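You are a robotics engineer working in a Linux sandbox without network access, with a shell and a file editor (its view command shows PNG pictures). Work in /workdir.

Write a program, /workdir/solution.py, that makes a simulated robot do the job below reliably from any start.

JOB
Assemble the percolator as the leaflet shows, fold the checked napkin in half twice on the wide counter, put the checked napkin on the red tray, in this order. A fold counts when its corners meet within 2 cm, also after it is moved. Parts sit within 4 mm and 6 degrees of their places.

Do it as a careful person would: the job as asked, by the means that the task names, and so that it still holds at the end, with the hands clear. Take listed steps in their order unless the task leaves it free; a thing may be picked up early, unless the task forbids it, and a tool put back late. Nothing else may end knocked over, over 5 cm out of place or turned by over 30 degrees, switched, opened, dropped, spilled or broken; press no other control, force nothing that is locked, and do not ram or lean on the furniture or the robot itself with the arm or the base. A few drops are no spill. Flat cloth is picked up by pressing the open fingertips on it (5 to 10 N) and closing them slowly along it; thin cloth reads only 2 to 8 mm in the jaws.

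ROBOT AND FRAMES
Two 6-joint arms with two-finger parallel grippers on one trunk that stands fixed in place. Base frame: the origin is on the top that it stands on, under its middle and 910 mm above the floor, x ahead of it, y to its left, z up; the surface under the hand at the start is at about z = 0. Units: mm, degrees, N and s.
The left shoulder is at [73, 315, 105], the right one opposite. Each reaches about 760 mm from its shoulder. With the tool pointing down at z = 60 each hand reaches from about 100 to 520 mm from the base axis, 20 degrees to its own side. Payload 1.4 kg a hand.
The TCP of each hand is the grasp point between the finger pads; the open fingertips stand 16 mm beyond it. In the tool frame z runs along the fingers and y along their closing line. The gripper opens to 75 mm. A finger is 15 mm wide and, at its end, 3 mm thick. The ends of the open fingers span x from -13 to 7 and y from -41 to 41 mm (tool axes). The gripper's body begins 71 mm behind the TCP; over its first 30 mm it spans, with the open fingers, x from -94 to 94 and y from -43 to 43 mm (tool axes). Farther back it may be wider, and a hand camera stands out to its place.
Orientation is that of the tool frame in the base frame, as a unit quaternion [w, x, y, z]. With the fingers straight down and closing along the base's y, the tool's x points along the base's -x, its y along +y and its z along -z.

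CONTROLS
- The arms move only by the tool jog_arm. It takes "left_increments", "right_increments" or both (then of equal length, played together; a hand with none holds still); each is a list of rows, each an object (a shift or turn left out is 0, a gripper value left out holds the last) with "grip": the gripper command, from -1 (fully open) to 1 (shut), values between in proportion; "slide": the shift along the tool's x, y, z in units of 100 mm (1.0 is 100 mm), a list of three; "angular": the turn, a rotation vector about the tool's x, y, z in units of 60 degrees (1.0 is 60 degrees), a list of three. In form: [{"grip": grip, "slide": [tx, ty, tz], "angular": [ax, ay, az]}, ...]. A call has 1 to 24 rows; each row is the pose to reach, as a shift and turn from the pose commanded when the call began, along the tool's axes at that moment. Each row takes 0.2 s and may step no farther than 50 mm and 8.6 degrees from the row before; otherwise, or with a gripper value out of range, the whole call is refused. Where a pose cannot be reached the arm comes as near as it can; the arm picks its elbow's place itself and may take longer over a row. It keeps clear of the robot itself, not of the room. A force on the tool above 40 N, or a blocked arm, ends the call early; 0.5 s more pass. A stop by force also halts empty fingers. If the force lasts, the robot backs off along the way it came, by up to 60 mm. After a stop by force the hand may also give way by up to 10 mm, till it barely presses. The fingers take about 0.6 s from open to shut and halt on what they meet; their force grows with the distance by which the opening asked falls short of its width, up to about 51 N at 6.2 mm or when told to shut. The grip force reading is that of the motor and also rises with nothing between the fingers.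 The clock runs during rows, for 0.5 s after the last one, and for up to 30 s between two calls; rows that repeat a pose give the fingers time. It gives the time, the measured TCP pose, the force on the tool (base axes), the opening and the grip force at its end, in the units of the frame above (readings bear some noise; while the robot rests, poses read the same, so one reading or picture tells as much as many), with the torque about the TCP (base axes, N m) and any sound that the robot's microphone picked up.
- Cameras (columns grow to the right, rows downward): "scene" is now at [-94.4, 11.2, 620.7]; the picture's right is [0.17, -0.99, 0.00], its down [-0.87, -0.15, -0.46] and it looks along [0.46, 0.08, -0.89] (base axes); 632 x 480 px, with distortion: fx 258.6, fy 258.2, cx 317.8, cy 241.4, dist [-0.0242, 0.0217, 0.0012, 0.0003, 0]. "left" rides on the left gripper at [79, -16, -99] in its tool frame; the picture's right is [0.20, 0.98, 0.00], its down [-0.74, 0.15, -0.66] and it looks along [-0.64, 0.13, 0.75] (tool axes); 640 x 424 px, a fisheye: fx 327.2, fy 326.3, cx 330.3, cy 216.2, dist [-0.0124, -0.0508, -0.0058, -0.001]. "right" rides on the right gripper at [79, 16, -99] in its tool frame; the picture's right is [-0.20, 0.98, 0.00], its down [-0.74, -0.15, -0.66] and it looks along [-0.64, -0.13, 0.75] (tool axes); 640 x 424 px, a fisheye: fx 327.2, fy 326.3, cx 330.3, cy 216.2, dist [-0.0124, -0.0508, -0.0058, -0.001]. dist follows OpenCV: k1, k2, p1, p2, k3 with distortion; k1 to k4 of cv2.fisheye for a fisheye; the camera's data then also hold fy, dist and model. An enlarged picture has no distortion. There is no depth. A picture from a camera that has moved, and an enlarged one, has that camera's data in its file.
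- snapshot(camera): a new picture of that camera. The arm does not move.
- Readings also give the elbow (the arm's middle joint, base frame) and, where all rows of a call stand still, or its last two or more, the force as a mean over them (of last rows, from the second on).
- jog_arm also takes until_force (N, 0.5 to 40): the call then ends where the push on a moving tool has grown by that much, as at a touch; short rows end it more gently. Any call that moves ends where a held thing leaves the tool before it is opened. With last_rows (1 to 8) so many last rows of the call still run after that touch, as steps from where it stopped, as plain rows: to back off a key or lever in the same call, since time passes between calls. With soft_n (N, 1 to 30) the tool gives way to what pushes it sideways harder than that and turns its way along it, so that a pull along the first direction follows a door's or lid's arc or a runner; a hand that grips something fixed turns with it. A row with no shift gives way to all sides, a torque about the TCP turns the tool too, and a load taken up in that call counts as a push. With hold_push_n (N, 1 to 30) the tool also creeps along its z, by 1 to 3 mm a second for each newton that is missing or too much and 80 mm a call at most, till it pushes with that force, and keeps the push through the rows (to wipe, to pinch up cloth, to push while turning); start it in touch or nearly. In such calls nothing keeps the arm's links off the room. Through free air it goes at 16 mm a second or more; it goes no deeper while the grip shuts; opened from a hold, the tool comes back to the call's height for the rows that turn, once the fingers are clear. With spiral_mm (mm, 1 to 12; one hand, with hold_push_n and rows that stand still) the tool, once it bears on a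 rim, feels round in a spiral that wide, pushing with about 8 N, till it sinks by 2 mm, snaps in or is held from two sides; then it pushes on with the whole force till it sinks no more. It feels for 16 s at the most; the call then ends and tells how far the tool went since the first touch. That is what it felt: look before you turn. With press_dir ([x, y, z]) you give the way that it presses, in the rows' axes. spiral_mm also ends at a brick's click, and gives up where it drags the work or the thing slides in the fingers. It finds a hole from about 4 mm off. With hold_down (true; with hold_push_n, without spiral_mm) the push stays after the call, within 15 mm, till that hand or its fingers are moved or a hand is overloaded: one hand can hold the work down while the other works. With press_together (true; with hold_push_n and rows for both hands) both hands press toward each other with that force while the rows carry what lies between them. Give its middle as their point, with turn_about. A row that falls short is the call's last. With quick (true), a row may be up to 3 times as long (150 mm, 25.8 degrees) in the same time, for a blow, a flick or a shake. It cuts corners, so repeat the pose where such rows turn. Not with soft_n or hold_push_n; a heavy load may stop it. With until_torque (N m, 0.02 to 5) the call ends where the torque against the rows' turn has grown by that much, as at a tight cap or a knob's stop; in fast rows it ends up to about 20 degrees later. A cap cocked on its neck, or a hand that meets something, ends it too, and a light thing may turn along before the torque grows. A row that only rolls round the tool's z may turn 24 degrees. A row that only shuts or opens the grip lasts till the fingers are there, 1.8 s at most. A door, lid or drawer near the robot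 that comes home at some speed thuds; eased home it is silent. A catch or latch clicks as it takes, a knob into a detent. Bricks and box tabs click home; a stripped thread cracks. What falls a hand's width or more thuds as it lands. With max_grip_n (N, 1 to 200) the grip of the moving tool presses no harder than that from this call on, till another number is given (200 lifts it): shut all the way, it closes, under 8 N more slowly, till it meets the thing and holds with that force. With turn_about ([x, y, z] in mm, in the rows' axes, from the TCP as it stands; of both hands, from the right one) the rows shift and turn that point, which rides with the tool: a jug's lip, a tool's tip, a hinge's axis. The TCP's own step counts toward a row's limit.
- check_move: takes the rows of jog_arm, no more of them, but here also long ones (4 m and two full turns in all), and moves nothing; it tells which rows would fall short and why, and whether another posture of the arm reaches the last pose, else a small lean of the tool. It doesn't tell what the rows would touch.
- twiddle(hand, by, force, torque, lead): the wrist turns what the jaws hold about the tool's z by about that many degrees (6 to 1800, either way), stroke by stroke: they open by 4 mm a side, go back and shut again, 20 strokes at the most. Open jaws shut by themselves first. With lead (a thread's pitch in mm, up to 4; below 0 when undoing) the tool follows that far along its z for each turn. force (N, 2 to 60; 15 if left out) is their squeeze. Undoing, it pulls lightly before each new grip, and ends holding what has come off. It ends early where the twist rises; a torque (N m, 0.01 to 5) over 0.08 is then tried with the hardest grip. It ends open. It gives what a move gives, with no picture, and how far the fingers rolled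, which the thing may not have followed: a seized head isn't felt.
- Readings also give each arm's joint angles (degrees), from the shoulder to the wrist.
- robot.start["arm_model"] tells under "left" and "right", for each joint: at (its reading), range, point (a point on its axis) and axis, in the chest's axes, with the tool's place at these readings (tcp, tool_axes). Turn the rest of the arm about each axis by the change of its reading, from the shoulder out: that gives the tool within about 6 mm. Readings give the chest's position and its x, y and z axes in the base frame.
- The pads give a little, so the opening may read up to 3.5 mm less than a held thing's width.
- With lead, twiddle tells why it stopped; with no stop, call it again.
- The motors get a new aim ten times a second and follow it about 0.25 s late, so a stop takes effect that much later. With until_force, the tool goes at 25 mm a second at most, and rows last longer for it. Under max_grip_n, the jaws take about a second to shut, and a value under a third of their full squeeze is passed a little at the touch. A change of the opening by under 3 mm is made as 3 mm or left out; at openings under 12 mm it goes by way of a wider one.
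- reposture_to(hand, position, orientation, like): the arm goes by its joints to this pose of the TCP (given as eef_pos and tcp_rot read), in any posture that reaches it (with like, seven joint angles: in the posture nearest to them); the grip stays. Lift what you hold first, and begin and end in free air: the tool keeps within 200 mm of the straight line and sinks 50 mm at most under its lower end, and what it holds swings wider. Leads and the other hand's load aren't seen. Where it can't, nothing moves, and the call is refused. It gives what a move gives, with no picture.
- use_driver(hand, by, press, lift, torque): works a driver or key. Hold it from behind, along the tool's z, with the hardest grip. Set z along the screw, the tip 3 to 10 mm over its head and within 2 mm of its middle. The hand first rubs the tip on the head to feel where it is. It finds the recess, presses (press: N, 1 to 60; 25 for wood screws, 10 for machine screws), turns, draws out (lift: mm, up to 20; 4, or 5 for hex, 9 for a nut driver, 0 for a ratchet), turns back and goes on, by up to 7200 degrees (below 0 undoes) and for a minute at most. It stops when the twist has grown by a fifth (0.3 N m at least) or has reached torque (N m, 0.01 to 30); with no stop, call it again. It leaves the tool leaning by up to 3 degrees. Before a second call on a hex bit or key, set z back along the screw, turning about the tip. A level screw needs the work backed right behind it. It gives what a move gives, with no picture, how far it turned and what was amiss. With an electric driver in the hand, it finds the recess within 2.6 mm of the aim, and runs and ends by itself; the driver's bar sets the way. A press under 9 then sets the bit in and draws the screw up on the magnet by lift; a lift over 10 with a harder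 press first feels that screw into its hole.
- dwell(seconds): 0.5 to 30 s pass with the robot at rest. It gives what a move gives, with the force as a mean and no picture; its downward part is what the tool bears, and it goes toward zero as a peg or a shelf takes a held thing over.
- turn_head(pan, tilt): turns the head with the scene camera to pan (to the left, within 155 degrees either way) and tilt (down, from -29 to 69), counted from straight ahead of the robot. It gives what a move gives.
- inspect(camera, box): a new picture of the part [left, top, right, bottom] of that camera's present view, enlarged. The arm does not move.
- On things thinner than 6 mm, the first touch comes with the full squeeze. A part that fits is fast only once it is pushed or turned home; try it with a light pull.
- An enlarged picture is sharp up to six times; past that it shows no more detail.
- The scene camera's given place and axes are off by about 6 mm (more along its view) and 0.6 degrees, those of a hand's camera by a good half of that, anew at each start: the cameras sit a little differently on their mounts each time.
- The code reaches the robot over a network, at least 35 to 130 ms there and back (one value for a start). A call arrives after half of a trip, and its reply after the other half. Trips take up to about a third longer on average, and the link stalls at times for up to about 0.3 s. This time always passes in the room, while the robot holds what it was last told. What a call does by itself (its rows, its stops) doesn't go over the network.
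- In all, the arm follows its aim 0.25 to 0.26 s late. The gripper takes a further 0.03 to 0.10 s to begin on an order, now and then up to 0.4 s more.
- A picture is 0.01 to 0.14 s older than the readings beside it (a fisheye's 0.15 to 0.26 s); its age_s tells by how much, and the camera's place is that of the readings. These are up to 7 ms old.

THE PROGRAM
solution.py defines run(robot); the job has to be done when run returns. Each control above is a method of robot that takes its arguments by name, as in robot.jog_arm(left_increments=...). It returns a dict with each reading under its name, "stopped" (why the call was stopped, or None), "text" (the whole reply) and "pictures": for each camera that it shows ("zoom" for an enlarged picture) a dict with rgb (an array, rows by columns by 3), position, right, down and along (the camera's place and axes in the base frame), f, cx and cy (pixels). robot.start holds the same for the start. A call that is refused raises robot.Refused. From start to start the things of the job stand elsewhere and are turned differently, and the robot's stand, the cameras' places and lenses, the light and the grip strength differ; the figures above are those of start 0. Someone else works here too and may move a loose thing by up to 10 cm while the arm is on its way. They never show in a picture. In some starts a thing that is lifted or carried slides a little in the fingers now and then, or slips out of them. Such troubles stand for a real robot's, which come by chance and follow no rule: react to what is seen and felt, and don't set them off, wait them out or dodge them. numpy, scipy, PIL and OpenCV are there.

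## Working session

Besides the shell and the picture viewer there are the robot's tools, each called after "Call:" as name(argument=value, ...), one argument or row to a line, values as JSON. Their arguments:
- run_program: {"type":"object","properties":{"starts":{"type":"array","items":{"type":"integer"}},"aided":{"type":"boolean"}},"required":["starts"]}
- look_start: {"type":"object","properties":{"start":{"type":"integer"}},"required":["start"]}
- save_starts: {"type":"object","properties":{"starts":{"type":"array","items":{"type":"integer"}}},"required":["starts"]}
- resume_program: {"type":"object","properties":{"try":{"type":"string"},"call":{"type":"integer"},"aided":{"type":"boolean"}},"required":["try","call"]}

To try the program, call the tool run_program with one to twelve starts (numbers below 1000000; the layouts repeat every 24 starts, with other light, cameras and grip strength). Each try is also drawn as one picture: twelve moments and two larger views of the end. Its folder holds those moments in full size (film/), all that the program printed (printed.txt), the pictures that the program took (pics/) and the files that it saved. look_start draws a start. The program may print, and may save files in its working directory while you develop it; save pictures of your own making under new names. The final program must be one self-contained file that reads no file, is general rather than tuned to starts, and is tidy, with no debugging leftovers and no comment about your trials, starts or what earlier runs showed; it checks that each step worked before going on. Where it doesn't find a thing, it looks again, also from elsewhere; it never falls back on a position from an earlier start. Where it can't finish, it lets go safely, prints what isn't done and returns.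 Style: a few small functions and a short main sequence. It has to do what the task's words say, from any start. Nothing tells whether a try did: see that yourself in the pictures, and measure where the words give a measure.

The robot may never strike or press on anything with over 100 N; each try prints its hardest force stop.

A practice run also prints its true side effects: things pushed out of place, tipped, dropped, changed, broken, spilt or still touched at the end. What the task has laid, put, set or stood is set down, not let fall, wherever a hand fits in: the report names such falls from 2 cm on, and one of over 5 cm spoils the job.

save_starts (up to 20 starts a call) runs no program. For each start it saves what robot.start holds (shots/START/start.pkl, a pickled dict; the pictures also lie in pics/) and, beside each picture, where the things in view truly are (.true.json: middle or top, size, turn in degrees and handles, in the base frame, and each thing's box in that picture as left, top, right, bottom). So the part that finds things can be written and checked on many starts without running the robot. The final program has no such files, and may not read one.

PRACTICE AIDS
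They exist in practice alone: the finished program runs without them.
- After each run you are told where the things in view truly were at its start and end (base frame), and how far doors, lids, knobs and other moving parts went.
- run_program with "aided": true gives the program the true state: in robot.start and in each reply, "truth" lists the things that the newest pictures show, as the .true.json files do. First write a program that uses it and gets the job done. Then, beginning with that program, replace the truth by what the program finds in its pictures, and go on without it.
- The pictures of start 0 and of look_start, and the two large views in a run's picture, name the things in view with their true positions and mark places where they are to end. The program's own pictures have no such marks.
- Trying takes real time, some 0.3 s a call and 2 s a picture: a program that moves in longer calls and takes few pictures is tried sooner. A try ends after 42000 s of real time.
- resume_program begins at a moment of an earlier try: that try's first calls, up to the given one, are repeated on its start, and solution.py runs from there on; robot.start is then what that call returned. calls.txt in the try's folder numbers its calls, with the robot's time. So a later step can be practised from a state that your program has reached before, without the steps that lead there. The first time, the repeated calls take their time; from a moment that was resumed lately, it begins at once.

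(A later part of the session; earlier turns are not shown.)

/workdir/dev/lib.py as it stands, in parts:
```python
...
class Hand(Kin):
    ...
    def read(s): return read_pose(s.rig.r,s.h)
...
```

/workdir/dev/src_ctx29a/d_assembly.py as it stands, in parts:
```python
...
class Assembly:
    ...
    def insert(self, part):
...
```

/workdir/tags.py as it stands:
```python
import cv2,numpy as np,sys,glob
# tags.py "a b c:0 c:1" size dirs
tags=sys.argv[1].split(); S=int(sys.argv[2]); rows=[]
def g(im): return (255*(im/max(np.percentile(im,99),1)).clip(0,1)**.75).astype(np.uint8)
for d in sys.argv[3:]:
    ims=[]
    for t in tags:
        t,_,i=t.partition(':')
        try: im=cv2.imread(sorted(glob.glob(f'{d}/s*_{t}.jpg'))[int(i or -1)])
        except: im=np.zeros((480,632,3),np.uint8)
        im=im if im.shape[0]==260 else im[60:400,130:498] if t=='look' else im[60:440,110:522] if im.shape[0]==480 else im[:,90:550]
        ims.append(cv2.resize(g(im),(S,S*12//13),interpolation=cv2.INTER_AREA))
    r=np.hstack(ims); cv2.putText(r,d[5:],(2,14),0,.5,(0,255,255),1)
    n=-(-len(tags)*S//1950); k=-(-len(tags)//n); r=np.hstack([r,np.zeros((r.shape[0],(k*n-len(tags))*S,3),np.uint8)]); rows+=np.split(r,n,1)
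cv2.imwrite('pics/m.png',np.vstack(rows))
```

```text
truly, at the start (base frame, mm): percolator middle [441.0, 120.0, 58.0], turned -131.0 degrees; pump stem middle [281.0, 349.0, 56.0], turned -178.0 degrees; coffee strainer middle [407.0, 349.0, 22.0], turned -178.0 degrees; spreader disc middle [402.0, 480.0, 10.0], turned -178.0 degrees; percolator lid middle [278.0, 467.0, 24.0], turned -178.0 degrees; checked napkin middle [392.0, -166.0, 0.0], its own corners [[164.0, -63.0, 1.0], [288.0, -384.0, 1.0], [609.0, -266.0, 1.0], [486.0, 54.0, 1.0]], 100% lying open; wide counter top [400.0, 70.0, 0.0], turned -90.0 degrees; red tray top [339.0, 412.0, 4.0], turned -178.0 degrees; red tray middle [339.0, 412.0, 6.0], turned -178.0 degrees; microwave door middle [481.0, -493.0, 144.0], turned to 0.0 degrees (shut 0.0, open 100.0); microwave time dial middle [236.0, -468.0, 149.0], turned to 0.0 degrees (shut 0.0, open 330.0); microwave stop button middle [258.0, -477.0, 47.0], slid to -0.0 (shut 0.0, open 2.0); microwave start button middle [214.0, -477.0, 47.0], slid to -0.0 (shut 0.0, open 2.0); orange t-shirt middle [195.0, 794.0, 2.0], its own corners (two of the hem, then the upper outer ends) [[362.0, 1025.0, 2.0], [29.0, 1025.0, 2.0], [-57.0, 679.0, 3.0], [447.0, 679.0, 3.0]], the middle of its top edge [195.0, 591.0, 2.0], 100% lying open; microwave turntable middle [472.0, -663.0, 49.0], turned to 0.0 degrees (shut 0.0, open 90.0)
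truly, at the end (base frame, mm): percolator middle [441.0, 120.0, 58.0], turned -131.0 degrees; pump stem middle [281.0, 349.0, 56.0], turned -178.0 degrees; coffee strainer middle [407.0, 349.0, 22.0], turned -178.0 degrees; spreader disc middle [402.0, 480.0, 10.0], turned -178.0 degrees; percolator lid middle [278.0, 467.0, 24.0], turned -178.0 degrees; checked napkin middle [346.0, -155.0, 4.0], its own corners [[279.0, -245.0, 4.0], [292.0, -248.0, 1.0], [283.0, -242.0, 1.0], [274.0, -249.0, 7.0]], 27% lying open; wide counter top [400.0, 70.0, 0.0], turned -90.0 degrees; red tray top [339.0, 412.0, 4.0], turned -178.0 degrees; microwave time dial middle [236.0, -468.0, 149.0], turned to 0.0 degrees (shut 0.0, open 330.0); microwave door middle [481.0, -493.0, 144.0], turned to 0.0 degrees (shut 0.0, open 100.0); microwave stop button middle [258.0, -477.0, 47.0], slid to -0.0 (shut 0.0, open 2.0); microwave start button middle [214.0, -477.0, 47.0], slid to -0.0 (shut 0.0, open 2.0); red tray middle [339.0, 412.0, 6.0], turned -178.0 degrees; glass dish middle [425.0, -678.0, 296.0], turned 180.0 degrees
truly, parts that move: microwave door turns from 0 (shut) to 100 (open) degrees: 0 at the start, 0 to 0 on the way, 0 at the end; microwave time dial turns from 0 (shut) to 330 (open) degrees: 0 at the start, 0 to 0 on the way, 0 at the end; microwave stop button slides from 0 (shut) to 2 (open) mm: -0 at the start, -0 to -0 on the way, -0 at the end; microwave start button slides from 0 (shut) to 2 (open) mm: -0 at the start, -0 to -0 on the way, -0 at the end; microwave turntable turns from 0 (shut) to 90 (open) degrees: 0 at the start, 0 to 0 on the way, 0 at the end; toaster cancel button slides from 0 (shut) to 2 (open) mm: -0 at the start, -0 to -0 on the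 way, -0 at the end; toaster browning dial turns from 0 (shut) to 250 (open) degrees: 100 at the start, 100 to 100 on the way, 100 at the end

start 172: the program ran to its end; ended at 340 s after 250 calls; force stops 0; side effects: none; picture: runs/176_start172/film.png
truly, at the start (base frame, mm): percolator middle [410.0, 139.0, 58.0], turned -155.0 degrees; pump stem middle [406.0, 322.0, 56.0], turned -88.0 degrees; coil spring middle [348.0, 385.0, 12.0], turned -88.0 degrees; coffee strainer middle [408.0, 449.0, 22.0], turned -88.0 degrees; spreader disc middle [276.0, 445.0, 10.0], turned -88.0 degrees; percolator lid middle [288.0, 321.0, 24.0], turned -88.0 degrees; checked napkin middle [375.0, -202.0, 0.0], its own corners [[186.0, -38.0, 1.0], [214.0, -380.0, 1.0], [555.0, -359.0, 1.0], [527.0, -17.0, 1.0]], 100% lying open; wide counter top [400.0, 20.0, 0.0], turned -90.0 degrees; red tray top [344.0, 381.0, 4.0], turned -88.0 degrees; red tray middle [344.0, 381.0, 6.0], turned -88.0 degrees; microwave door middle [481.0, -543.0, 144.0], turned to 0.0 degrees (shut 0.0, open 100.0); orange t-shirt middle [195.0, 744.0, 2.0], its own corners (two of the hem, then the upper outer ends) [[362.0, 975.0, 2.0], [29.0, 975.0, 2.0], [-57.0, 629.0, 3.0], [447.0, 629.0, 3.0]], the middle of its top edge [195.0, 541.0, 2.0], 100% lying open; microwave time dial middle [236.0, -518.0, 149.0], turned to 0.0 degrees (shut 0.0, open 330.0); microwave stop button middle [258.0, -527.0, 47.0], slid to -0.0 (shut 0.0, open 2.0); microwave start button middle [214.0, -527.0, 47.0], slid to -0.0 (shut 0.0, open 2.0); microwave turntable middle [472.0, -713.0, 49.0], turned to 0.0 degrees (shut 0.0, open 90.0)
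truly, at the end (base frame, mm): percolator middle [410.0, 139.0, 58.0], turned -155.0 degrees; pump stem middle [406.0, 322.0, 56.0], turned -88.0 degrees; coil spring middle [348.0, 385.0, 12.0], turned -88.0 degrees; coffee strainer middle [408.0, 449.0, 22.0], turned -88.0 degrees; spreader disc middle [276.0, 445.0, 10.0], turned -88.0 degrees; percolator lid middle [288.0, 321.0, 24.0], turned -88.0 degrees; checked napkin middle [338.0, -197.0, 4.0], its own corners [[265.0, -289.0, 5.0], [274.0, -270.0, 1.0], [268.0, -266.0, 1.0], [264.0, -287.0, 12.0]], 29% lying open; wide counter top [400.0, 20.0, 0.0], turned -90.0 degrees; red tray top [344.0, 381.0, 4.0], turned -88.0 degrees; microwave time dial middle [236.0, -518.0, 149.0], turned to 0.0 degrees (shut 0.0, open 330.0); microwave door middle [481.0, -543.0, 144.0], turned to 0.0 degrees (shut 0.0, open 100.0); red tray middle [344.0, 381.0, 6.0], turned -88.0 degrees; microwave stop button middle [258.0, -527.0, 47.0], slid to -0.0 (shut 0.0, open 2.0); microwave start button middle [214.0, -527.0, 47.0], slid to -0.0 (shut 0.0, open 2.0); glass dish middle [425.0, -728.0, 296.0], turned 180.0 degrees; percolator leaflet middle [671.0, 206.0, 133.0], turned -95.0 degrees
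truly, parts that move: microwave door turns from 0 (shut) to 100 (open) degrees: 0 at the start, 0 to 0 on the way, 0 at the end; microwave time dial turns from 0 (shut) to 330 (open) degrees: 0 at the start, 0 to 0 on the way, 0 at the end; microwave stop button slides from 0 (shut) to 2 (open) mm: -0 at the start, -0 to -0 on the way, -0 at the end; microwave start button slides from 0 (shut) to 2 (open) mm: -0 at the start, -0 to -0 on the way, -0 at the end; microwave turntable turns from 0 (shut) to 90 (open) degrees: 0 at the start, 0 to 0 on the way, 0 at the end; toaster cancel button slides from 0 (shut) to 2 (open) mm: -0 at the start, -0 to -0 on the way, -0 at the end; toaster browning dial turns from 0 (shut) to 250 (open) degrees: 100 at the start, 100 to 100 on the way, 100 at the end

start 173: the program ran to its end; ended at 296 s after 223 calls; force stops 0; side effects: none; picture: runs/176_start173/film.png
truly, at the start (base frame, mm): percolator middle [386.0, 98.0, 58.0], turned -168.0 degrees; pump stem middle [278.0, 461.0, 56.0], turned 86.0 degrees; coil spring middle [329.0, 393.0, 12.0], turned 86.0 degrees; coffee strainer middle [263.0, 336.0, 22.0], turned 86.0 degrees; spreader disc middle [394.0, 326.0, 10.0], turned 86.0 degrees; percolator lid middle [395.0, 450.0, 24.0], turned 86.0 degrees; checked napkin middle [353.0, -197.0, 0.0], its own corners [[136.0, -73.0, 1.0], [228.0, -403.0, 1.0], [560.0, -318.0, 1.0], [468.0, 12.0, 1.0]], 100% lying open; wide counter top [400.0, 70.0, 0.0], turned -90.0 degrees; red tray top [333.0, 397.0, 4.0], turned 86.0 degrees; red tray middle [333.0, 397.0, 6.0], turned 86.0 degrees; microwave door middle [481.0, -493.0, 144.0], turned to 0.0 degrees (shut 0.0, open 100.0); microwave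 time dial middle [236.0, -468.0, 149.0], turned to 0.0 degrees (shut 0.0, open 330.0); microwave stop button middle [258.0, -477.0, 47.0], slid to -0.0 (shut 0.0, open 2.0); orange t-shirt middle [195.0, 794.0, 2.0], its own corners (two of the hem, then the upper outer ends) [[362.0, 1025.0, 2.0], [29.0, 1025.0, 2.0], [-57.0, 679.0, 3.0], [447.0, 679.0, 3.0]], the middle of its top edge [195.0, 591.0, 2.0], 100% lying open; microwave start button middle [214.0, -477.0, 47.0], slid to -0.0 (shut 0.0, open 2.0); microwave turntable middle [472.0, -663.0, 49.0], turned to 0.0 degrees (shut 0.0, open 90.0)
truly, at the end (base frame, mm): percolator middle [386.0, 98.0, 58.0], turned -168.0 degrees; pump stem middle [278.0, 461.0, 56.0], turned 86.0 degrees; coil spring middle [329.0, 393.0, 12.0], turned 86.0 degrees; coffee strainer middle [263.0, 336.0, 22.0], turned 86.0 degrees; spreader disc middle [394.0, 326.0, 10.0], turned 86.0 degrees; percolator lid middle [395.0, 450.0, 24.0], turned 86.0 degrees; checked napkin middle [332.0, -185.0, 4.0], its own corners [[267.0, -280.0, 3.0], [282.0, -281.0, 1.0], [271.0, -277.0, 1.0], [262.0, -283.0, 2.0]], 26% lying open; red tray top [333.0, 397.0, 4.0], turned 86.0 degrees; microwave time dial middle [236.0, -468.0, 149.0], turned to 0.0 degrees (shut 0.0, open 330.0); microwave door middle [481.0, -493.0, 144.0], turned to 0.0 degrees (shut 0.0, open 100.0); microwave stop button middle [258.0, -477.0, 47.0], slid to -0.0 (shut 0.0, open 2.0); red tray middle [333.0, 397.0, 6.0], turned 86.0 degrees; microwave start button middle [214.0, -477.0, 47.0], slid to -0.0 (shut 0.0, open 2.0); glass dish middle [425.0, -678.0, 296.0], turned 180.0 degrees
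truly, parts that move: microwave door turns from 0 (shut) to 100 (open) degrees: 0 at the start, 0 to 0 on the way, 0 at the end; microwave time dial turns from 0 (shut) to 330 (open) degrees: 0 at the start, 0 to 0 on the way, 0 at the end; microwave stop button slides from 0 (shut) to 2 (open) mm: -0 at the start, -0 to -0 on the way, -0 at the end; microwave start button slides from 0 (shut) to 2 (open) mm: -0 at the start, -0 to -0 on the way, -0 at the end; microwave turntable turns from 0 (shut) to 90 (open) degrees: 0 at the start, 0 to 0 on the way, 0 at the end; toaster cancel button slides from 0 (shut) to 2 (open) mm: -0 at the start, -0 to -0 on the way, -0 at the end; toaster browning dial turns from 0 (shut) to 250 (open) degrees: 100 at the start, 100 to 100 on the way, 100 at the end

start 174: the program ran to its end; ended at 373 s after 297 calls; force stops 0; side effects: none; picture: runs/176_start174/film.png
truly, at the start (base frame, mm): percolator middle [397.0, 113.0, 58.0], turned 34.0 degrees; pump stem middle [277.0, 458.0, 56.0], turned 101.0 degrees; coil spring middle [344.0, 405.0, 12.0], turned 101.0 degrees; coffee strainer middle [295.0, 333.0, 22.0], turned 101.0 degrees; spreader disc middle [425.0, 357.0, 10.0], turned 101.0 degrees; percolator lid middle [393.0, 478.0, 24.0], turned 101.0 degrees; checked napkin middle [400.0, -146.0, 0.0], its own corners [[220.0, 28.0, 1.0], [229.0, -316.0, 1.0], [571.0, -312.0, 1.0], [562.0, 31.0, 1.0]], 100% lying open; wide counter top [400.0, 70.0, 0.0], turned -90.0 degrees; red tray top [347.0, 410.0, 4.0], turned 101.0 degrees; red tray middle [347.0, 410.0, 6.0], turned 101.0 degrees; microwave door middle [481.0, -493.0, 144.0], turned to 0.0 degrees (shut 0.0, open 100.0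); microwave time dial middle [236.0, -468.0, 149.0], turned to 0.0 degrees (shut 0.0, open 330.0); microwave stop button middle [258.0, -477.0, 47.0], slid to -0.0 (shut 0.0, open 2.0); microwave start button middle [214.0, -477.0, 47.0], slid to -0.0 (shut 0.0, open 2.0); orange t-shirt middle [195.0, 794.0, 2.0], its own corners (two of the hem, then the upper outer ends) [[362.0, 1025.0, 2.0], [29.0, 1025.0, 2.0], [-57.0, 679.0, 3.0], [447.0, 679.0, 3.0]], the middle of its top edge [195.0, 591.0, 2.0], 100% lying open; microwave turntable middle [472.0, -663.0, 49.0], turned to 0.0 degrees (shut 0.0, open 90.0)
truly, at the end (base frame, mm): percolator middle [397.0, 113.0, 58.0], turned 34.0 degrees; pump stem middle [277.0, 458.0, 56.0], turned 101.0 degrees; coil spring middle [344.0, 405.0, 12.0], turned 101.0 degrees; coffee strainer middle [295.0, 333.0, 22.0], turned 101.0 degrees; spreader disc middle [425.0, 357.0, 10.0], turned 101.0 degrees; percolator lid middle [393.0, 478.0, 24.0], turned 101.0 degrees; checked napkin middle [353.0, -159.0, 4.0], its own corners [[299.0, -252.0, 5.0], [313.0, -265.0, 1.0], [302.0, -261.0, 1.0], [295.0, -256.0, 8.0]], 27% lying open; wide counter top [400.0, 70.0, 0.0], turned -90.0 degrees; red tray top [347.0, 410.0, 4.0], turned 101.0 degrees; microwave time dial middle [236.0, -468.0, 149.0], turned to 0.0 degrees (shut 0.0, open 330.0); microwave door middle [481.0, -493.0, 144.0], turned to 0.0 degrees (shut 0.0, open 100.0); microwave stop button middle [258.0, -477.0, 47.0], slid to -0.0 (shut 0.0, open 2.0); microwave start button middle [214.0, -477.0, 47.0], slid to -0.0 (shut 0.0, open 2.0); red tray middle [347.0, 410.0, 6.0], turned 101.0 degrees; glass dish middle [425.0, -678.0, 296.0], turned 180.0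 degrees; percolator leaflet middle [627.0, 272.0, 133.0], turned -90.0 degrees
truly, parts that move: microwave door turns from 0 (shut) to 100 (open) degrees: 0 at the start, 0 to 0 on the way, 0 at the end; microwave time dial turns from 0 (shut) to 330 (open) degrees: 0 at the start, 0 to 0 on the way, 0 at the end; microwave stop button slides from 0 (shut) to 2 (open) mm: -0 at the start, -0 to -0 on the way, -0 at the end; microwave start button slides from 0 (shut) to 2 (open) mm: -0 at the start, -0 to -0 on the way, -0 at the end; microwave turntable turns from 0 (shut) to 90 (open) degrees: 0 at the start, 0 to 0 on the way, 0 at the end; toaster cancel button slides from 0 (shut) to 2 (open) mm: -0 at the start, -0 to -0 on the way, -0 at the end; toaster browning dial turns from 0 (shut) to 250 (open) degrees: 100 at the start, 100 to 100 on the way, 100 at the end; toaster lever slides from 0 (shut) to 76 (open) mm: -0 at the start, -0 to -0 on the way, -0 at the end

start 175: the program ran to its end; ended at 371 s after 292 calls; force stops 0; side effects: none; picture: runs/176_start175/film.png
truly, at the start (base frame, mm): percolator middle [326.0, 106.0, 58.0], turned -173.0 degrees; pump stem middle [414.0, 278.0, 56.0], turned -81.0 degrees; coil spring middle [348.0, 333.0, 12.0], turned -81.0 degrees; coffee strainer middle [400.0, 404.0, 22.0], turned -81.0 degrees; spreader disc middle [270.0, 384.0, 10.0], turned -81.0 degrees; percolator lid middle [297.0, 262.0, 24.0], turned -81.0 degrees; checked napkin middle [375.0, -177.0, 0.0], its own corners [[173.0, -30.0, 1.0], [229.0, -368.0, 1.0], [568.0, -318.0, 1.0], [511.0, 20.0, 1.0]], 100% lying open; wide counter top [400.0, 70.0, 0.0], turned -90.0 degrees; red tray top [345.0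, 328.0, 4.0], turned -81.0 degrees; red tray middle [345.0, 328.0, 6.0], turned -81.0 degrees; microwave door middle [481.0, -493.0, 144.0], turned to 0.0 degrees (shut 0.0, open 100.0); microwave time dial middle [236.0, -468.0, 149.0], turned to 0.0 degrees (shut 0.0, open 330.0); microwave stop button middle [258.0, -477.0, 47.0], slid to -0.0 (shut 0.0, open 2.0); percolator leaflet middle [659.0, 262.0, 133.0], turned -88.0 degrees; microwave start button middle [214.0, -477.0, 47.0], slid to -0.0 (shut 0.0, open 2.0); microwave turntable middle [472.0, -663.0, 49.0], turned to 0.0 degrees (shut 0.0, open 90.0)
truly, at the end (base frame, mm): percolator middle [326.0, 106.0, 58.0], turned -173.0 degrees; pump stem middle [414.0, 278.0, 56.0], turned -81.0 degrees; coil spring middle [348.0, 333.0, 12.0], turned -81.0 degrees; coffee strainer middle [400.0, 404.0, 22.0], turned -81.0 degrees; spreader disc middle [270.0, 384.0, 10.0], turned -81.0 degrees; percolator lid middle [297.0, 262.0, 24.0], turned -81.0 degrees; checked napkin middle [326.0, -171.0, 5.0], its own corners [[255.0, -249.0, 4.0], [260.0, -260.0, 1.0], [253.0, -256.0, 2.0], [256.0, -250.0, 11.0]], 26% lying open; wide counter top [400.0, 70.0, 0.0], turned -90.0 degrees; red tray top [345.0, 328.0, 4.0], turned -81.0 degrees; microwave time dial middle [236.0, -468.0, 149.0], turned to 0.0 degrees (shut 0.0, open 330.0); microwave door middle [481.0, -493.0, 144.0], turned to 0.0 degrees (shut 0.0, open 100.0); microwave stop button middle [258.0, -477.0, 47.0], slid to -0.0 (shut 0.0, open 2.0); red tray middle [345.0, 328.0, 6.0], turned -81.0 degrees; microwave start button middle [214.0, -477.0, 47.0], slid to -0.0 (shut 0.0, open 2.0); glass dish middle [425.0, -678.0, 296.0], turned 180.0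 degrees
truly, parts that move: microwave door turns from 0 (shut) to 100 (open) degrees: 0 at the start, 0 to 0 on the way, 0 at the end; microwave time dial turns from 0 (shut) to 330 (open) degrees: 0 at the start, 0 to 0 on the way, 0 at the end; microwave stop button slides from 0 (shut) to 2 (open) mm: -0 at the start, -0 to -0 on the way, -0 at the end; microwave start button slides from 0 (shut) to 2 (open) mm: -0 at the start, -0 to -0 on the way, -0 at the end; microwave turntable turns from 0 (shut) to 90 (open) degrees: 0 at the start, 0 to 0 on the way, 0 at the end; toaster cancel button slides from 0 (shut) to 2 (open) mm: -0 at the start, -0 to -0 on the way, -0 at the end; toaster browning dial turns from 0 (shut) to 250 (open) degrees: 100 at the start, 100 to 100 on the way, 100 at the end

start 176: the program ran to its end; ended at 355 s after 253 calls; force stops 0; side effects: none; picture: runs/176_start176/film.png
truly, at the start (base frame, mm): percolator middle [333.0, 38.0, 58.0], turned 175.0 degrees; pump stem middle [242.0, 242.0, 56.0], turned 173.0 degrees; coil spring middle [312.0, 290.0, 12.0], turned 173.0 degrees; coffee strainer middle [366.0, 221.0, 22.0], turned 173.0 degrees; spreader disc middle [382.0, 352.0, 10.0], turned 173.0 degrees; percolator lid middle [258.0, 359.0, 24.0], turned 173.0 degrees; checked napkin middle [330.0, -194.0, 0.0], its own corners [[121.0, -56.0, 1.0], [193.0, -391.0, 1.0], [529.0, -326.0, 1.0], [457.0, 9.0, 1.0]], 100% lying open; wide counter top [350.0, 20.0, 0.0], turned -90.0 degrees; red tray top [309.0, 294.0, 4.0], turned 173.0 degrees; red tray middle [309.0, 294.0, 6.0], turned 173.0 degrees; microwave door middle [431.0, -543.0, 144.0], turned to 0.0 degrees (shut 0.0,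 open 100.0); microwave stop button middle [208.0, -527.0, 47.0], slid to -0.0 (shut 0.0, open 2.0); microwave time dial middle [186.0, -518.0, 149.0], turned to 0.0 degrees (shut 0.0, open 330.0); percolator leaflet middle [671.0, 124.0, 133.0], turned -88.0 degrees; microwave start button middle [164.0, -527.0, 47.0], slid to -0.0 (shut 0.0, open 2.0); splint basket middle [580.0, 630.0, 43.0], turned -180.0 degrees
truly, at the end (base frame, mm): percolator middle [333.0, 38.0, 58.0], turned 175.0 degrees; pump stem middle [242.0, 242.0, 56.0], turned 173.0 degrees; coil spring middle [312.0, 290.0, 12.0], turned 173.0 degrees; coffee strainer middle [366.0, 221.0, 22.0], turned 173.0 degrees; spreader disc middle [382.0, 352.0, 10.0], turned 173.0 degrees; percolator lid middle [258.0, 359.0, 24.0], turned 173.0 degrees; checked napkin middle [347.0, -244.0, 5.0], its own corners [[268.0, -324.0, 3.0], [276.0, -326.0, 1.0], [270.0, -322.0, 1.0], [257.0, -320.0, 3.0]], 27% lying open; microwave time dial middle [186.0, -518.0, 149.0], turned to 0.0 degrees (shut 0.0, open 330.0); microwave door middle [431.0, -543.0, 144.0], turned to 0.0 degrees (shut 0.0, open 100.0); red tray middle [309.0, 294.0, 6.0], turned 173.0 degrees; microwave stop button middle [208.0, -527.0, 47.0], slid to -0.0 (shut 0.0, open 2.0); microwave start button middle [164.0, -527.0, 47.0], slid to -0.0 (shut 0.0, open 2.0); glass dish middle [375.0, -728.0, 296.0], turned 180.0 degrees
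truly, parts that move: microwave door turns from 0 (shut) to 100 (open) degrees: 0 at the start, 0 to 0 on the way, 0 at the end; microwave stop button slides from 0 (shut) to 2 (open) mm: -0 at the start, -0 to -0 on the way, -0 at the end; microwave time dial turns from 0 (shut) to 330 (open) degrees: 0 at the start, 0 to 0 on the way, 0 at the end; microwave start button slides from 0 (shut) to 2 (open) mm: -0 at the start, -0 to -0 on the way, -0 at the end; microwave turntable turns from 0 (shut) to 90 (open) degrees: 0 at the start, 0 to 0 on the way, 0 at the end; toaster cancel button slides from 0 (shut) to 2 (open) mm: -0 at the start, -0 to -0 on the way, -0 at the end; toaster browning dial turns from 0 (shut) to 250 (open) degrees: 100 at the start, 100 to 100 on the way, 100 at the end; back bar stool seat turns from -90 (shut) to 90 (open) degrees: 0 at the start, 0 to 0 on the way, 0 at the end

start 177: the program ran to its end; ended at 391 s after 318 calls; force stops 0; side effects: none; picture: runs/176_start177/film.png
truly, at the start (base frame, mm): percolator middle [412.0, 113.0, 58.0], turned 174.0 degrees; pump stem middle [229.0, 399.0, 56.0], turned 104.0 degrees; coil spring middle [299.0, 351.0, 12.0], turned 104.0 degrees; coffee strainer middle [253.0, 276.0, 22.0], turned 104.0 degrees; spreader disc middle [381.0, 307.0, 10.0], turned 104.0 degrees; percolator lid middle [344.0, 426.0, 24.0], turned 104.0 degrees; checked napkin middle [390.0, -178.0, 0.0], its own corners [[193.0, -23.0, 1.0], [237.0, -364.0, 1.0], [577.0, -326.0, 1.0], [533.0, 14.0, 1.0]], 100% lying open; wide counter top [400.0, 70.0, 0.0], turned -90.0 degrees; red tray top [301.0, 355.0, 4.0], turned 104.0 degrees; microwave door middle [481.0, -493.0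, 144.0], turned to 0.0 degrees (shut 0.0, open 100.0); red tray middle [301.0, 355.0, 6.0], turned 104.0 degrees; microwave time dial middle [236.0, -468.0, 149.0], turned to 0.0 degrees (shut 0.0, open 330.0); microwave stop button middle [258.0, -477.0, 47.0], slid to -0.0 (shut 0.0, open 2.0); microwave start button middle [214.0, -477.0, 47.0], slid to -0.0 (shut 0.0, open 2.0); orange t-shirt middle [195.0, 794.0, 2.0], its own corners (two of the hem, then the upper outer ends) [[362.0, 1025.0, 2.0], [29.0, 1025.0, 2.0], [-57.0, 679.0, 3.0], [447.0, 679.0, 3.0]], the middle of its top edge [195.0, 591.0, 2.0], 100% lying open; microwave turntable middle [472.0, -663.0, 49.0], turned to 0.0 degrees (shut 0.0, open 90.0)
truly, at the end (base frame, mm): percolator middle [412.0, 113.0, 58.0], turned 174.0 degrees; pump stem middle [229.0, 399.0, 56.0], turned 104.0 degrees; coil spring middle [299.0, 351.0, 12.0], turned 104.0 degrees; coffee strainer middle [253.0, 276.0, 22.0], turned 104.0 degrees; spreader disc middle [381.0, 307.0, 10.0], turned 104.0 degrees; percolator lid middle [344.0, 426.0, 24.0], turned 104.0 degrees; checked napkin middle [333.0, -174.0, 4.0], its own corners [[276.0, -267.0, 4.0], [285.0, -267.0, 1.0], [276.0, -262.0, 1.0], [272.0, -272.0, 7.0]], 27% lying open; wide counter top [400.0, 70.0, 0.0], turned -90.0 degrees; red tray top [301.0, 355.0, 4.0], turned 104.0 degrees; microwave time dial middle [236.0, -468.0, 149.0], turned to 0.0 degrees (shut 0.0, open 330.0); microwave door middle [481.0, -493.0, 144.0], turned to 0.0 degrees (shut 0.0, open 100.0); microwave stop button middle [258.0, -477.0, 47.0], slid to -0.0 (shut 0.0, open 2.0); microwave start button middle [214.0, -477.0, 47.0], slid to -0.0 (shut 0.0, open 2.0);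 red tray middle [301.0, 355.0, 6.0], turned 104.0 degrees; glass dish middle [425.0, -678.0, 296.0], turned 180.0 degrees
truly, parts that move: microwave door turns from 0 (shut) to 100 (open) degrees: 0 at the start, 0 to 0 on the way, 0 at the end; microwave time dial turns from 0 (shut) to 330 (open) degrees: 0 at the start, 0 to 0 on the way, 0 at the end; microwave stop button slides from 0 (shut) to 2 (open) mm: -0 at the start, -0 to -0 on the way, -0 at the end; microwave start button slides from 0 (shut) to 2 (open) mm: -0 at the start, -0 to -0 on the way, -0 at the end; microwave turntable turns from 0 (shut) to 90 (open) degrees: 0 at the start, 0 to 0 on the way, 0 at the end; toaster cancel button slides from 0 (shut) to 2 (open) mm: -0 at the start, -0 to -0 on the way, -0 at the end; toaster browning dial turns from 0 (shut) to 250 (open) degrees: 100 at the start, 100 to 100 on the way, 100 at the end; back bar stool seat turns from -90 (shut) to 90 (open) degrees: 0 at the start, 0 to 0 on the way, 0 at the end

start 178: the program ran to its end; ended at 288 s after 219 calls; force stops 0; side effects: none; picture: runs/176_start178/film.png
truly, at the start (base frame, mm): percolator middle [355.0, 202.0, 58.0], turned 6.0 degrees; pump stem middle [195.0, 376.0, 56.0], turned 176.0 degrees; coil spring middle [263.0, 428.0, 12.0], turned 176.0 degrees; coffee strainer middle [320.0, 362.0, 22.0], turned 176.0 degrees; spreader disc middle [329.0, 494.0, 10.0], turned 176.0 degrees; percolator lid middle [205.0, 494.0, 24.0], turned 176.0 degrees; checked napkin middle [373.0, -142.0, 0.0], its own corners [[209.0, 47.0, 1.0], [188.0, -295.0, 1.0], [529.0, -323.0, 1.0], [550.0, 19.0, 1.0]], 100% lying open; wide counter top [400.0, 120.0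, 0.0], turned -90.0 degrees; red tray top [259.0, 432.0, 4.0], turned 176.0 degrees; microwave door middle [481.0, -443.0, 144.0], turned to 0.0 degrees (shut 0.0, open 100.0); microwave stop button middle [258.0, -427.0, 47.0], slid to -0.0 (shut 0.0, open 2.0); red tray middle [259.0, 432.0, 6.0], turned 176.0 degrees; microwave start button middle [214.0, -427.0, 47.0], slid to -0.0 (shut 0.0, open 2.0); orange t-shirt middle [195.0, 844.0, 2.0], its own corners (two of the hem, then the upper outer ends) [[362.0, 1075.0, 2.0], [29.0, 1075.0, 2.0], [-57.0, 729.0, 3.0], [447.0, 729.0, 3.0]], the middle of its top edge [195.0, 641.0, 2.0], 100% lying open; microwave turntable middle [472.0, -614.0, 49.0], turned to 0.0 degrees (shut 0.0, open 90.0); toaster cancel button middle [-10.0, -445.0, 38.0], slid to -0.0 (shut 0.0, open 2.0)
truly, at the end (base frame, mm): percolator middle [355.0, 202.0, 58.0], turned 6.0 degrees; pump stem middle [195.0, 376.0, 56.0], turned 176.0 degrees; coil spring middle [263.0, 428.0, 12.0], turned 176.0 degrees; coffee strainer middle [320.0, 362.0, 22.0], turned 176.0 degrees; spreader disc middle [329.0, 494.0, 10.0], turned 176.0 degrees; percolator lid middle [205.0, 494.0, 24.0], turned 176.0 degrees; checked napkin middle [340.0, -142.0, 4.0], its own corners [[276.0, -233.0, 3.0], [277.0, -229.0, 1.0], [268.0, -226.0, 1.0], [267.0, -236.0, 2.0]], 27% lying open; wide counter top [400.0, 120.0, 0.0], turned -90.0 degrees; red tray top [259.0, 432.0, 4.0], turned 176.0 degrees; microwave time dial middle [236.0, -418.0, 149.0], turned to 0.0 degrees (shut 0.0, open 330.0); microwave door middle [481.0, -443.0, 144.0], turned to 0.0 degrees (shut 0.0, open 100.0); glass dish middle [425.0, -628.0, 296.0], turned 180.0 degrees;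 microwave stop button middle [258.0, -427.0, 47.0], slid to -0.0 (shut 0.0, open 2.0); microwave start button middle [214.0, -427.0, 47.0], slid to -0.0 (shut 0.0, open 2.0); percolator leaflet middle [606.0, 335.0, 133.0], turned -104.0 degrees; red tray middle [259.0, 432.0, 6.0], turned 176.0 degrees
truly, parts that move: microwave door turns from 0 (shut) to 100 (open) degrees: 0 at the start, 0 to 0 on the way, 0 at the end; microwave stop button slides from 0 (shut) to 2 (open) mm: -0 at the start, -0 to -0 on the way, -0 at the end; microwave start button slides from 0 (shut) to 2 (open) mm: -0 at the start, -0 to -0 on the way, -0 at the end; microwave turntable turns from 0 (shut) to 90 (open) degrees: 0 at the start, 0 to 0 on the way, 0 at the end; toaster cancel button slides from 0 (shut) to 2 (open) mm: -0 at the start, -0 to -0 on the way, -0 at the end; microwave time dial turns from 0 (shut) to 330 (open) degrees: 0 at the start, 0 to 0 on the way, 0 at the end; toaster browning dial turns from 0 (shut) to 250 (open) degrees: 100 at the start, 100 to 100 on the way, 100 at the end; back bar stool seat turns from -90 (shut) to 90 (open) degrees: 0 at the start, 0 to 0 on the way, 0 at the end

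start 179: the program ran to its end; ended at 353 s after 276 calls; force stops 0; side effects: none; picture: runs/176_start179/film.png
truly, at the start (base frame, mm): percolator middle [404.0, 77.0, 58.0], turned 5.0 degrees; pump stem middle [363.0, 315.0, 56.0], turned -113.0 degrees; coil spring middle [336.0, 396.0, 12.0], turned -113.0 degrees; coffee strainer middle [417.0, 429.0, 22.0], turned -113.0 degrees; spreader disc middle [295.0, 480.0, 10.0], turned -113.0 degrees; percolator lid middle [254.0, 362.0, 24.0], turned -113.0 degrees; checked napkin middle [370.0, -179.0, 0.0], its own corners [[169.0, -30.0, 1.0], [223.0, -369.0, 1.0], [562.0, -322.0, 1.0], [508.0, 17.0, 1.0]], 100% lying open; wide counter top [400.0, 70.0, 0.0], turned -90.0 degrees; red tray top [330.0, 393.0, 4.0], turned -113.0 degrees; red tray middle [330.0, 393.0, 6.0], turned -113.0 degrees; microwave door middle [481.0, -493.0, 144.0], turned to 0.0 degrees (shut 0.0, open 100.0); microwave time dial middle [236.0, -468.0, 149.0], turned to 0.0 degrees (shut 0.0, open 330.0); microwave stop button middle [258.0, -477.0, 47.0], slid to -0.0 (shut 0.0, open 2.0); percolator leaflet middle [710.0, 234.0, 133.0], turned -89.0 degrees; microwave turntable middle [472.0, -663.0, 49.0], turned to 0.0 degrees (shut 0.0, open 90.0)
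truly, at the end (base frame, mm): percolator middle [404.0, 77.0, 58.0], turned 5.0 degrees; pump stem middle [363.0, 315.0, 56.0], turned -113.0 degrees; coil spring middle [336.0, 396.0, 12.0], turned -113.0 degrees; coffee strainer middle [417.0, 429.0, 22.0], turned -113.0 degrees; spreader disc middle [295.0, 480.0, 10.0], turned -113.0 degrees; percolator lid middle [254.0, 362.0, 24.0], turned -113.0 degrees; checked napkin middle [328.0, -188.0, 4.0], its own corners [[257.0, -271.0, 3.0], [256.0, -273.0, 1.0], [248.0, -267.0, 1.0], [249.0, -276.0, 3.0]], 27% lying open; wide counter top [400.0, 70.0, 0.0], turned -90.0 degrees; red tray top [330.0, 393.0, 4.0], turned -113.0 degrees; microwave time dial middle [236.0, -468.0, 149.0], turned to 0.0 degrees (shut 0.0, open 330.0); microwave door middle [481.0, -493.0, 144.0], turned to 0.0 degrees (shut 0.0, open 100.0); microwave stop button middle [258.0, -477.0, 47.0], slid to -0.0 (shut 0.0, open 2.0); microwave start button middle [214.0, -477.0, 47.0], slid to -0.0 (shut 0.0, open 2.0); red tray middle [330.0, 393.0, 6.0], turned -113.0 degrees; glass dish middle [425.0, -678.0, 296.0], turned 180.0 degrees
truly, parts that move: microwave door turns from 0 (shut) to 100 (open) degrees: 0 at the start, 0 to 0 on the way, 0 at the end; microwave time dial turns from 0 (shut) to 330 (open) degrees: 0 at the start, 0 to 0 on the way, 0 at the end; microwave stop button slides from 0 (shut) to 2 (open) mm: -0 at the start, -0 to -0 on the way, -0 at the end; microwave turntable turns from 0 (shut) to 90 (open) degrees: 0 at the start, 0 to 0 on the way, 0 at the end; microwave start button slides from 0 (shut) to 2 (open) mm: -0 at the start, -0 to -0 on the way, -0 at the end; toaster cancel button slides from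 0 (shut) to 2 (open) mm: -0 at the start, -0 to -0 on the way, -0 at the end; toaster browning dial turns from 0 (shut) to 250 (open) degrees: 100 at the start, 100 to 100 on the way, 100 at the end
```

```bash
cd /workdir; for d in runs/176_start*; do echo -n "${d:14} "; grep -E '^pat|FAILED' $d/out.txt | cut -c5- | tr '\n' ' '; grep 'scrape r' $d/out.txt | cut -d' ' -f4-6 | tr '\n' ' '; grep -c 'scrape l' $d/out.txt; done; python3 reg2.py 176; for d in runs/176_start*; do echo -n "${d:14} "; grep -E '^lay' $d/out.txt | tr '\n' ' ';  grep '^p ' $d/out.txt | tail -1 | cut -d' ' -f4; done
```

```text
168 [-15,-19,2][-15,-19,10]=26 [-15,-20,2][-13,-21,8]=26 [-15,-20,1][-16,-18,4]=25 1.90 52 in10 1
169 [0,2,2][9,-3,2]=17 [1,2,2][9,-3,1]=16 [1,2,2][9,-3,1]=16 2.20 55 in5 1
170 [-6,11,5][-7,9,10]=16 [-6,10,2][-7,10,9]=16 [-6,10,2][-8,11,5]=15 2.20 56 in6 2
171 [3,-1,2][3,-2,12]=18 [4,-3,3][9,-5,7]=18 [5,-3,3][11,-7,3]=19 2.50 56 in6 2
172 [-2,-16,17][-2,-17,13]=23 [2,-21,5][3,-20,10]=23 [3,-23,1][5,-19,5]=23 1.80 17 in-4 3.00 48 in10 1
173 [3,-2,2][10,-5,1]=20 [3,-3,2][10,-5,1]=20 [4,-2,2][10,-5,1]=20 2.20 56 in6 1
174 [1,10,4][4,8,10]=22 [1,9,3][6,7,6]=21 [1,9,3][6,6,5]=20 2.90 56 in8 2
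175 [-1,7,3][-3,5,10]=14 [-1,7,3][-3,6,10]=15 [-2,7,2][-4,7,9]=15 2.80 54 in4 2
176 [0,-1,2][12,0,3]=19 [1,-1,2][13,0,2]=20 [2,-2,2][13,1,2]=20 2.20 56 in7 1
177 [1,-4,2][1,-6,10]=14 [1,-5,3][5,-9,6]=14 [1,-6,2][7,-10,4]=16 3.10 55 in4 3
178 [-10,-6,2][1,-10,1]=12 [-9,-7,2][1,-10,1]=12 [-8,-7,2][1,-10,1]=12 1.90 53 in8 1
179 [-11,-3,2][-1,-9,2]=12 [-9,-3,2][-1,-9,2]=10 [-9,-4,2][-1,-9,2]=10 2.20 55 in6 1
176:168 1 1 h5 dN-2 a19 b10 e-3,-12 a0 232 sp109 [-19,9,16] > [-17,-18,2] [-16,-18,10] [0,-2,14]
176:170 1 1 h2 dN-10 a25 b11 e1,2 a0 231 sp126 [-23,12,17] > [-7,10,5] [-8,8,10] [-9,-4,12]
176:179 1 1 h1 dN-15 a31 b8 e10,9 a0 235 sp133 [-20,-6,29] > [-11,-3,2] [-1,-9,2] [-2,-3,-4]
176:178 1 1 h1 dN-5 a23 b13 e2,5 a0 234 sp121 [-18,-5,25] > [-10,-6,2] [1,-10,1] [5,-3,-3]
176:172 2 1 h3 dN-7 a24 b8 e-12,-19 a0 220 sp102 [-19,0,27] > [-2,-16,17] [-2,-17,13] [-3,4,5]
176:175 1 1 h4 dN-1 a23 b10 e3,-4 a0 241 sp146 [-16,10,16] > [-1,7,3] [-3,5,10] [-6,-1,13]
176:177 1 1 h5 dN-1 a17 b6 e-4,-12 a0 247 sp116 [-19,4,22] > [0,-4,2] [0,-6,10] [-5,-4,13]
176:171 1 1 h4 dN-3 a22 b6 e0,-7 a0 221 sp139 [-15,4,23] > [3,-1,2] [3,-2,12] [-6,-3,13]
176:169 1 1 h7 dN-1 a19 b5 e-4,-14 a0 240 sp129 [-10,1,29] > [0,2,2] [9,-2,2] [-4,0,-4]
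176:174 1 1 h5 dN4 a15 b23 e-10,-9 a0 223 sp121 [-10,17,22] > [3,10,4] [6,7,10] [-6,-3,10]
176:176 1 1 h-2 dN0 a20 b14 e3,5 a0 237 sp112 [-9,5,31] > [0,-1,2] [12,0,3] [-8,-2,-4]
176:173 1 1 h6 dN3 a19 b5 e-5,-11 a0 236 sp139 [-10,0,33] > [3,-2,2] [10,-5,1] [-3,-2,-4]
168 lay +2@273:232,35 +5@277:156,14 +5@275:19,10=-3,-12 [-10,0]
169 lay +4@270:240,20 +7@276:155,6 +7@275:19,5=-4,-14 [-8,-1]
170 lay +0@277:231,23 +2@281:156,10 +2@271:25,11=1,2 [-5,-3]
171 lay +2@284:221,10 +4@288:157,0 +4@285:22,6=-0,-7 [-10,-7]
172 lay +1@268:220,35 +3@272:156,18 +3@265:24,8=-12,-19 [-6,-4]
173 lay +3@272:236,15 +6@277:154,3 +6@280:19,5=-5,-11 [-10,-6]
174 lay +1@283:223,3 +5@289:152,-8 +5@293:15,23=-10,-9 [-10,-4]
175 lay +3@269:241,9 +4@270:158,1 +4@269:23,10=3,-4 [-7,-4]
176 lay -4@266:237,26 -2@269:156,12 -2@269:20,14=3,5 [-6,-3]
177 lay +2@265:247,11 +5@268:156,-3 +5@267:17,6=-4,-12 [-9,-5]
178 lay -0@271:234,18 +1@273:158,7 +1@268:23,13=2,5 [-9,-3]
179 lay +1@275:235,27 +1@276:158,16 +1@261:31,8=10,9 [-9,-6]
```

```bash
cd /workdir && python3 tags.py "c R d:0 z P:0 P:1" 200 runs/176_start168 runs/176_start17[02457] && python3 -c "
import cv2; print(cv2.imread('pics/m.png').shape)"
```

```text
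(1104, 1200, 3)
```

View /workdir/pics/m.png

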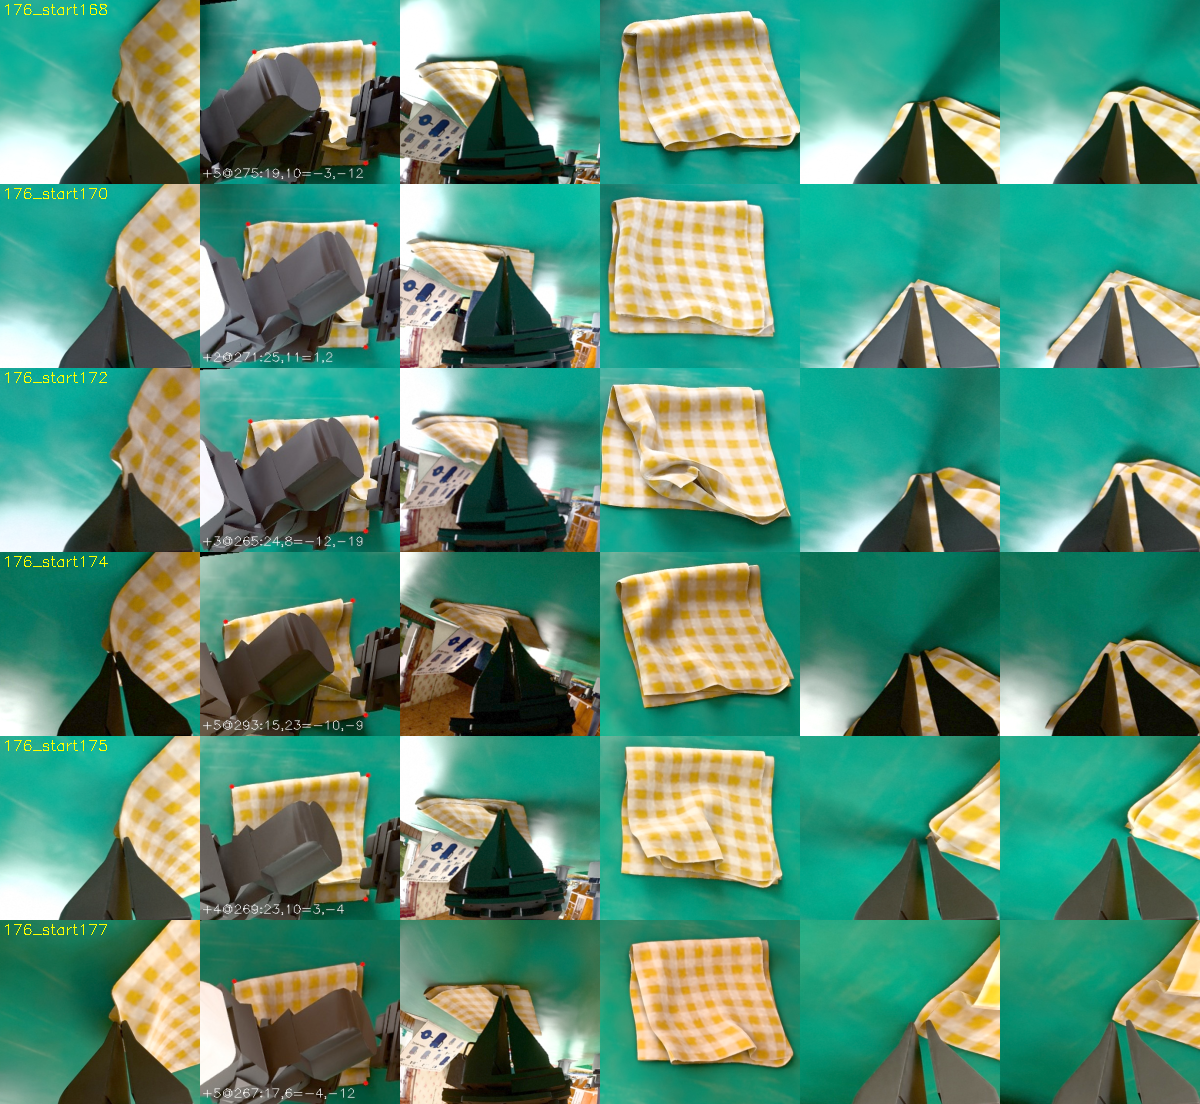

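```bash
cd /workdir; cat > reg5.py <<'E'
import sys,itertools,re; sys.argv=['x',sys.argv[1]]; sys.path.insert(0,'.')
import reg2, numpy as np
R=[r for r in reg2.rows if r['n']!='174:166']
for r in R:
    L=open('runs/'+r['n'].replace(':','_start')+'/out.txt').read().split('\n')
    s=[l for l in L if l.startswith('scrape r')][-1].split(); r['w']=float(s[3]); r['cl']=float(s[4]); r['in']=float(s[5][2:]) if s[5][:2]=='in' else 4
    s=[l for l in L if l.startswith('scrape l')]; r['nl']=len(s); r['lcl']=float(s[-1].split()[4])
    lay=[l for l in L if l.startswith('lay')][-1].split()[1:]; num=lambda s:[float(x) for x in re.findall(r'[-+]?\d+',s)]
    r['b160']=num(lay[-2])[3]; r['dh']=num(lay[-2])[0]-num(lay[0])[0]
    c=(np.array(r['post'][0][:2])+r['post'][1][:2])/2-np.array(r['post'][2])/2; r['x'],r['y']=c
K='h dN a b e0 e1 sk a0 span w cl in lcl b160 dh'.split()
if __name__=='__main__':
  for t in 'xy':
    y=np.array([r[t] for r in R]); print(t,len(y),'mean %.1f sd %.1f'%(y.mean(),y.std()))
    for n in (1,2,3):
        out=[]
        for ks in itertools.combinations(K,n):
            X=np.array([[r[k] for k in ks]+[1] for r in R]); H=X@np.linalg.pinv(X); e=(y-H@y)/(1-np.diag(H)); out.append((e.std(),ks,np.linalg.lstsq(X,y,rcond=None)[0].round(2)))
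        for o in sorted(out,key=lambda o:o[0])[:3]: print('  %.1f'%o[0],*o[1:])
E
python3 reg5.py 174,175,176; python3 reg5.py 175,176 | tail -10
```

```text
x 34 mean 2.5 sd 6.8
  6.5 ('dN',) [0.48 5.45]
  6.6 ('a',) [-0.52 13.54]
  6.9 ('e1',) [-0.21  1.4 ]
  6.1 ('a', 'span') [ -0.79   0.24 -11.24]
  6.3 ('dN', 'span') [  0.54   0.16 -14.47]
  6.3 ('dN', 'cl') [  0.49   0.69 -31.84]
  6.2 ('h', 'a', 'span') [  0.21  -0.76   0.23 -11.16]
  6.2 ('dN', 'a', 'span') [  0.23  -0.54   0.22 -12.61]
  6.2 ('a', 'span', 'w') [ -0.76   0.24   2.56 -16.99]
y 34 mean -0.4 sd 7.2
  6.3 ('span',) [  0.31 -39.27]
  6.7 ('b',) [ 0.64 -6.02]
  7.1 ('cl',) [  1.06 -57.94]
  5.9 ('b', 'span') [  0.5    0.27 -38.73]
  6.2 ('sk', 'span') [ -0.07   0.3  -36.67]
  6.3 ('a', 'span') [ -0.3    0.36 -39.2 ]
  5.5 ('b', 'sk', 'span') [  0.61  -0.12   0.25 -34.28]
  5.7 ('b', 'span', 'b160') [  0.57   0.26  -0.17 -35.99]
  5.9 ('dN', 'b', 'span') [  0.15   0.48   0.29 -39.63]
y 23 mean 0.4 sd 7.5
  6.7 ('span',) [  0.31 -37.85]
  7.1 ('cl',) [   2.02 -108.95]
  7.4 ('b',) [ 0.65 -6.22]
  6.6 ('b', 'span') [  0.57   0.29 -41.39]
  6.6 ('cl', 'dh') [   2.54   -1.52 -135.41]
  6.6 ('h', 'span') [ -0.72   0.35 -42.16]
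  5.6 ('b', 'sk', 'span') [  0.82  -0.15   0.27 -38.18]
  5.8 ('b', 'cl', 'dh') [   0.64    2.23   -1.84 -124.87]
  6.1 ('b', 'sk', 'cl') [  0.75  -0.17   1.65 -93.09]
```

```bash
cd /workdir && ls runs/176_start174 | tr '\n' ' ' | cut -c1-900; tail -12 runs/176_start174/out.txt | cut -c1-200; sed -n '255,285p' runs/176_start174/calls.txt | cut -c1-170; grep -n "class Log" -A32 dev/src/a_geometry.py | cut -c1-200
```

```text
calls.txt f001_pot.jpg f002_pot.jpg f003_pot.jpg film film.png out.txt pics printed.txt s004_look.jpg s013_look.jpg s016_look.jpg s070_look.jpg s081_u.jpg s092_u.jpg s100_u.jpg s102_u.jpg s106_u.jpg s108_u.jpg s110_h.jpg s112_i.jpg s114_j.jpg s120_k.jpg s123_e.jpg s126_look.jpg s127_look.jpg s167_look.jpg s184_a.jpg s186_b.jpg s191_c.jpg s211_A.jpg s213_B.jpg s218_C.jpg s235_A.jpg s237_B.jpg s242_C.jpg s254_L.jpg s257_L.jpg s264_R.jpg s266_d.jpg s267_d.jpg s270_p.jpg s273_p.jpg s277_look.jpg s286_P.jpg s289_P.jpg s294_P.jpg s999_y.jpg s999_z.jpg solution.py 
touch left 0.80
scrape l [4,6,(-24,9,2),(-46,31,-12)] 1.90 32
held [[36,17,32],[35,17,27],[340,-9,0],[349,-3,0]] [35 24 22] [ 49 132 22] # 243
span 96+0.5 117+0.6 119+0.7 121+1.8
lay +1@283:223,3 +5@289:152,-8 +5@293:15,23=-10,-9
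down [[163,16,25],[161,16,22],[160,-4,0],[171,-1,0]] [158 23 15] # 268
p [-9,17,26] [-11,17,22] [-10,-4] N [0,0]
p [3,10,4] [6,7,10] [-10,-4] N [0,0]
look [ 355. -159.] 14 [164. 165.] gaps 20 11 7 11 22 14 [[-2,7],[8,-9],[-1,-3],[-5,5]] z 28 # 277
approach right [ 308.7 -246.6] 58.63 0 65.00
touch right -5.96
pat [1,10,4][4,8,10]=22 [1,9,3][6,7,6]=21 [1,9,3][6,6,5]=20
255 316.8 s jog_arm
256 317.8 s jog_arm
257 317.8 s inspect
258 322.4 s jog_arm
259 323.2 s jog_arm
260 323.4 s snapshot
261 327.3 s jog_arm
262 328.3 s jog_arm
263 329.1 s jog_arm
264 329.2 s inspect
265 331.0 s jog_arm
266 331.8 s jog_arm
267 331.9 s snapshot
268 332.0 s snapshot
269 333.2 s jog_arm
270 337.1 s jog_arm
271 337.2 s snapshot
272 338.4 s jog_arm
273 342.2 s jog_arm
274 342.3 s snapshot
275 345.5 s jog_arm
276 348.5 s jog_arm
277 348.6 s inspect
278 348.8 s inspect
279 348.9 s snapshot
280 351.9 s jog_arm
281 353.1 s jog_arm
282 353.2 s snapshot
283 354.9 s jog_arm
284 355.9 s jog_arm
285 358.5 s jog_arm
```

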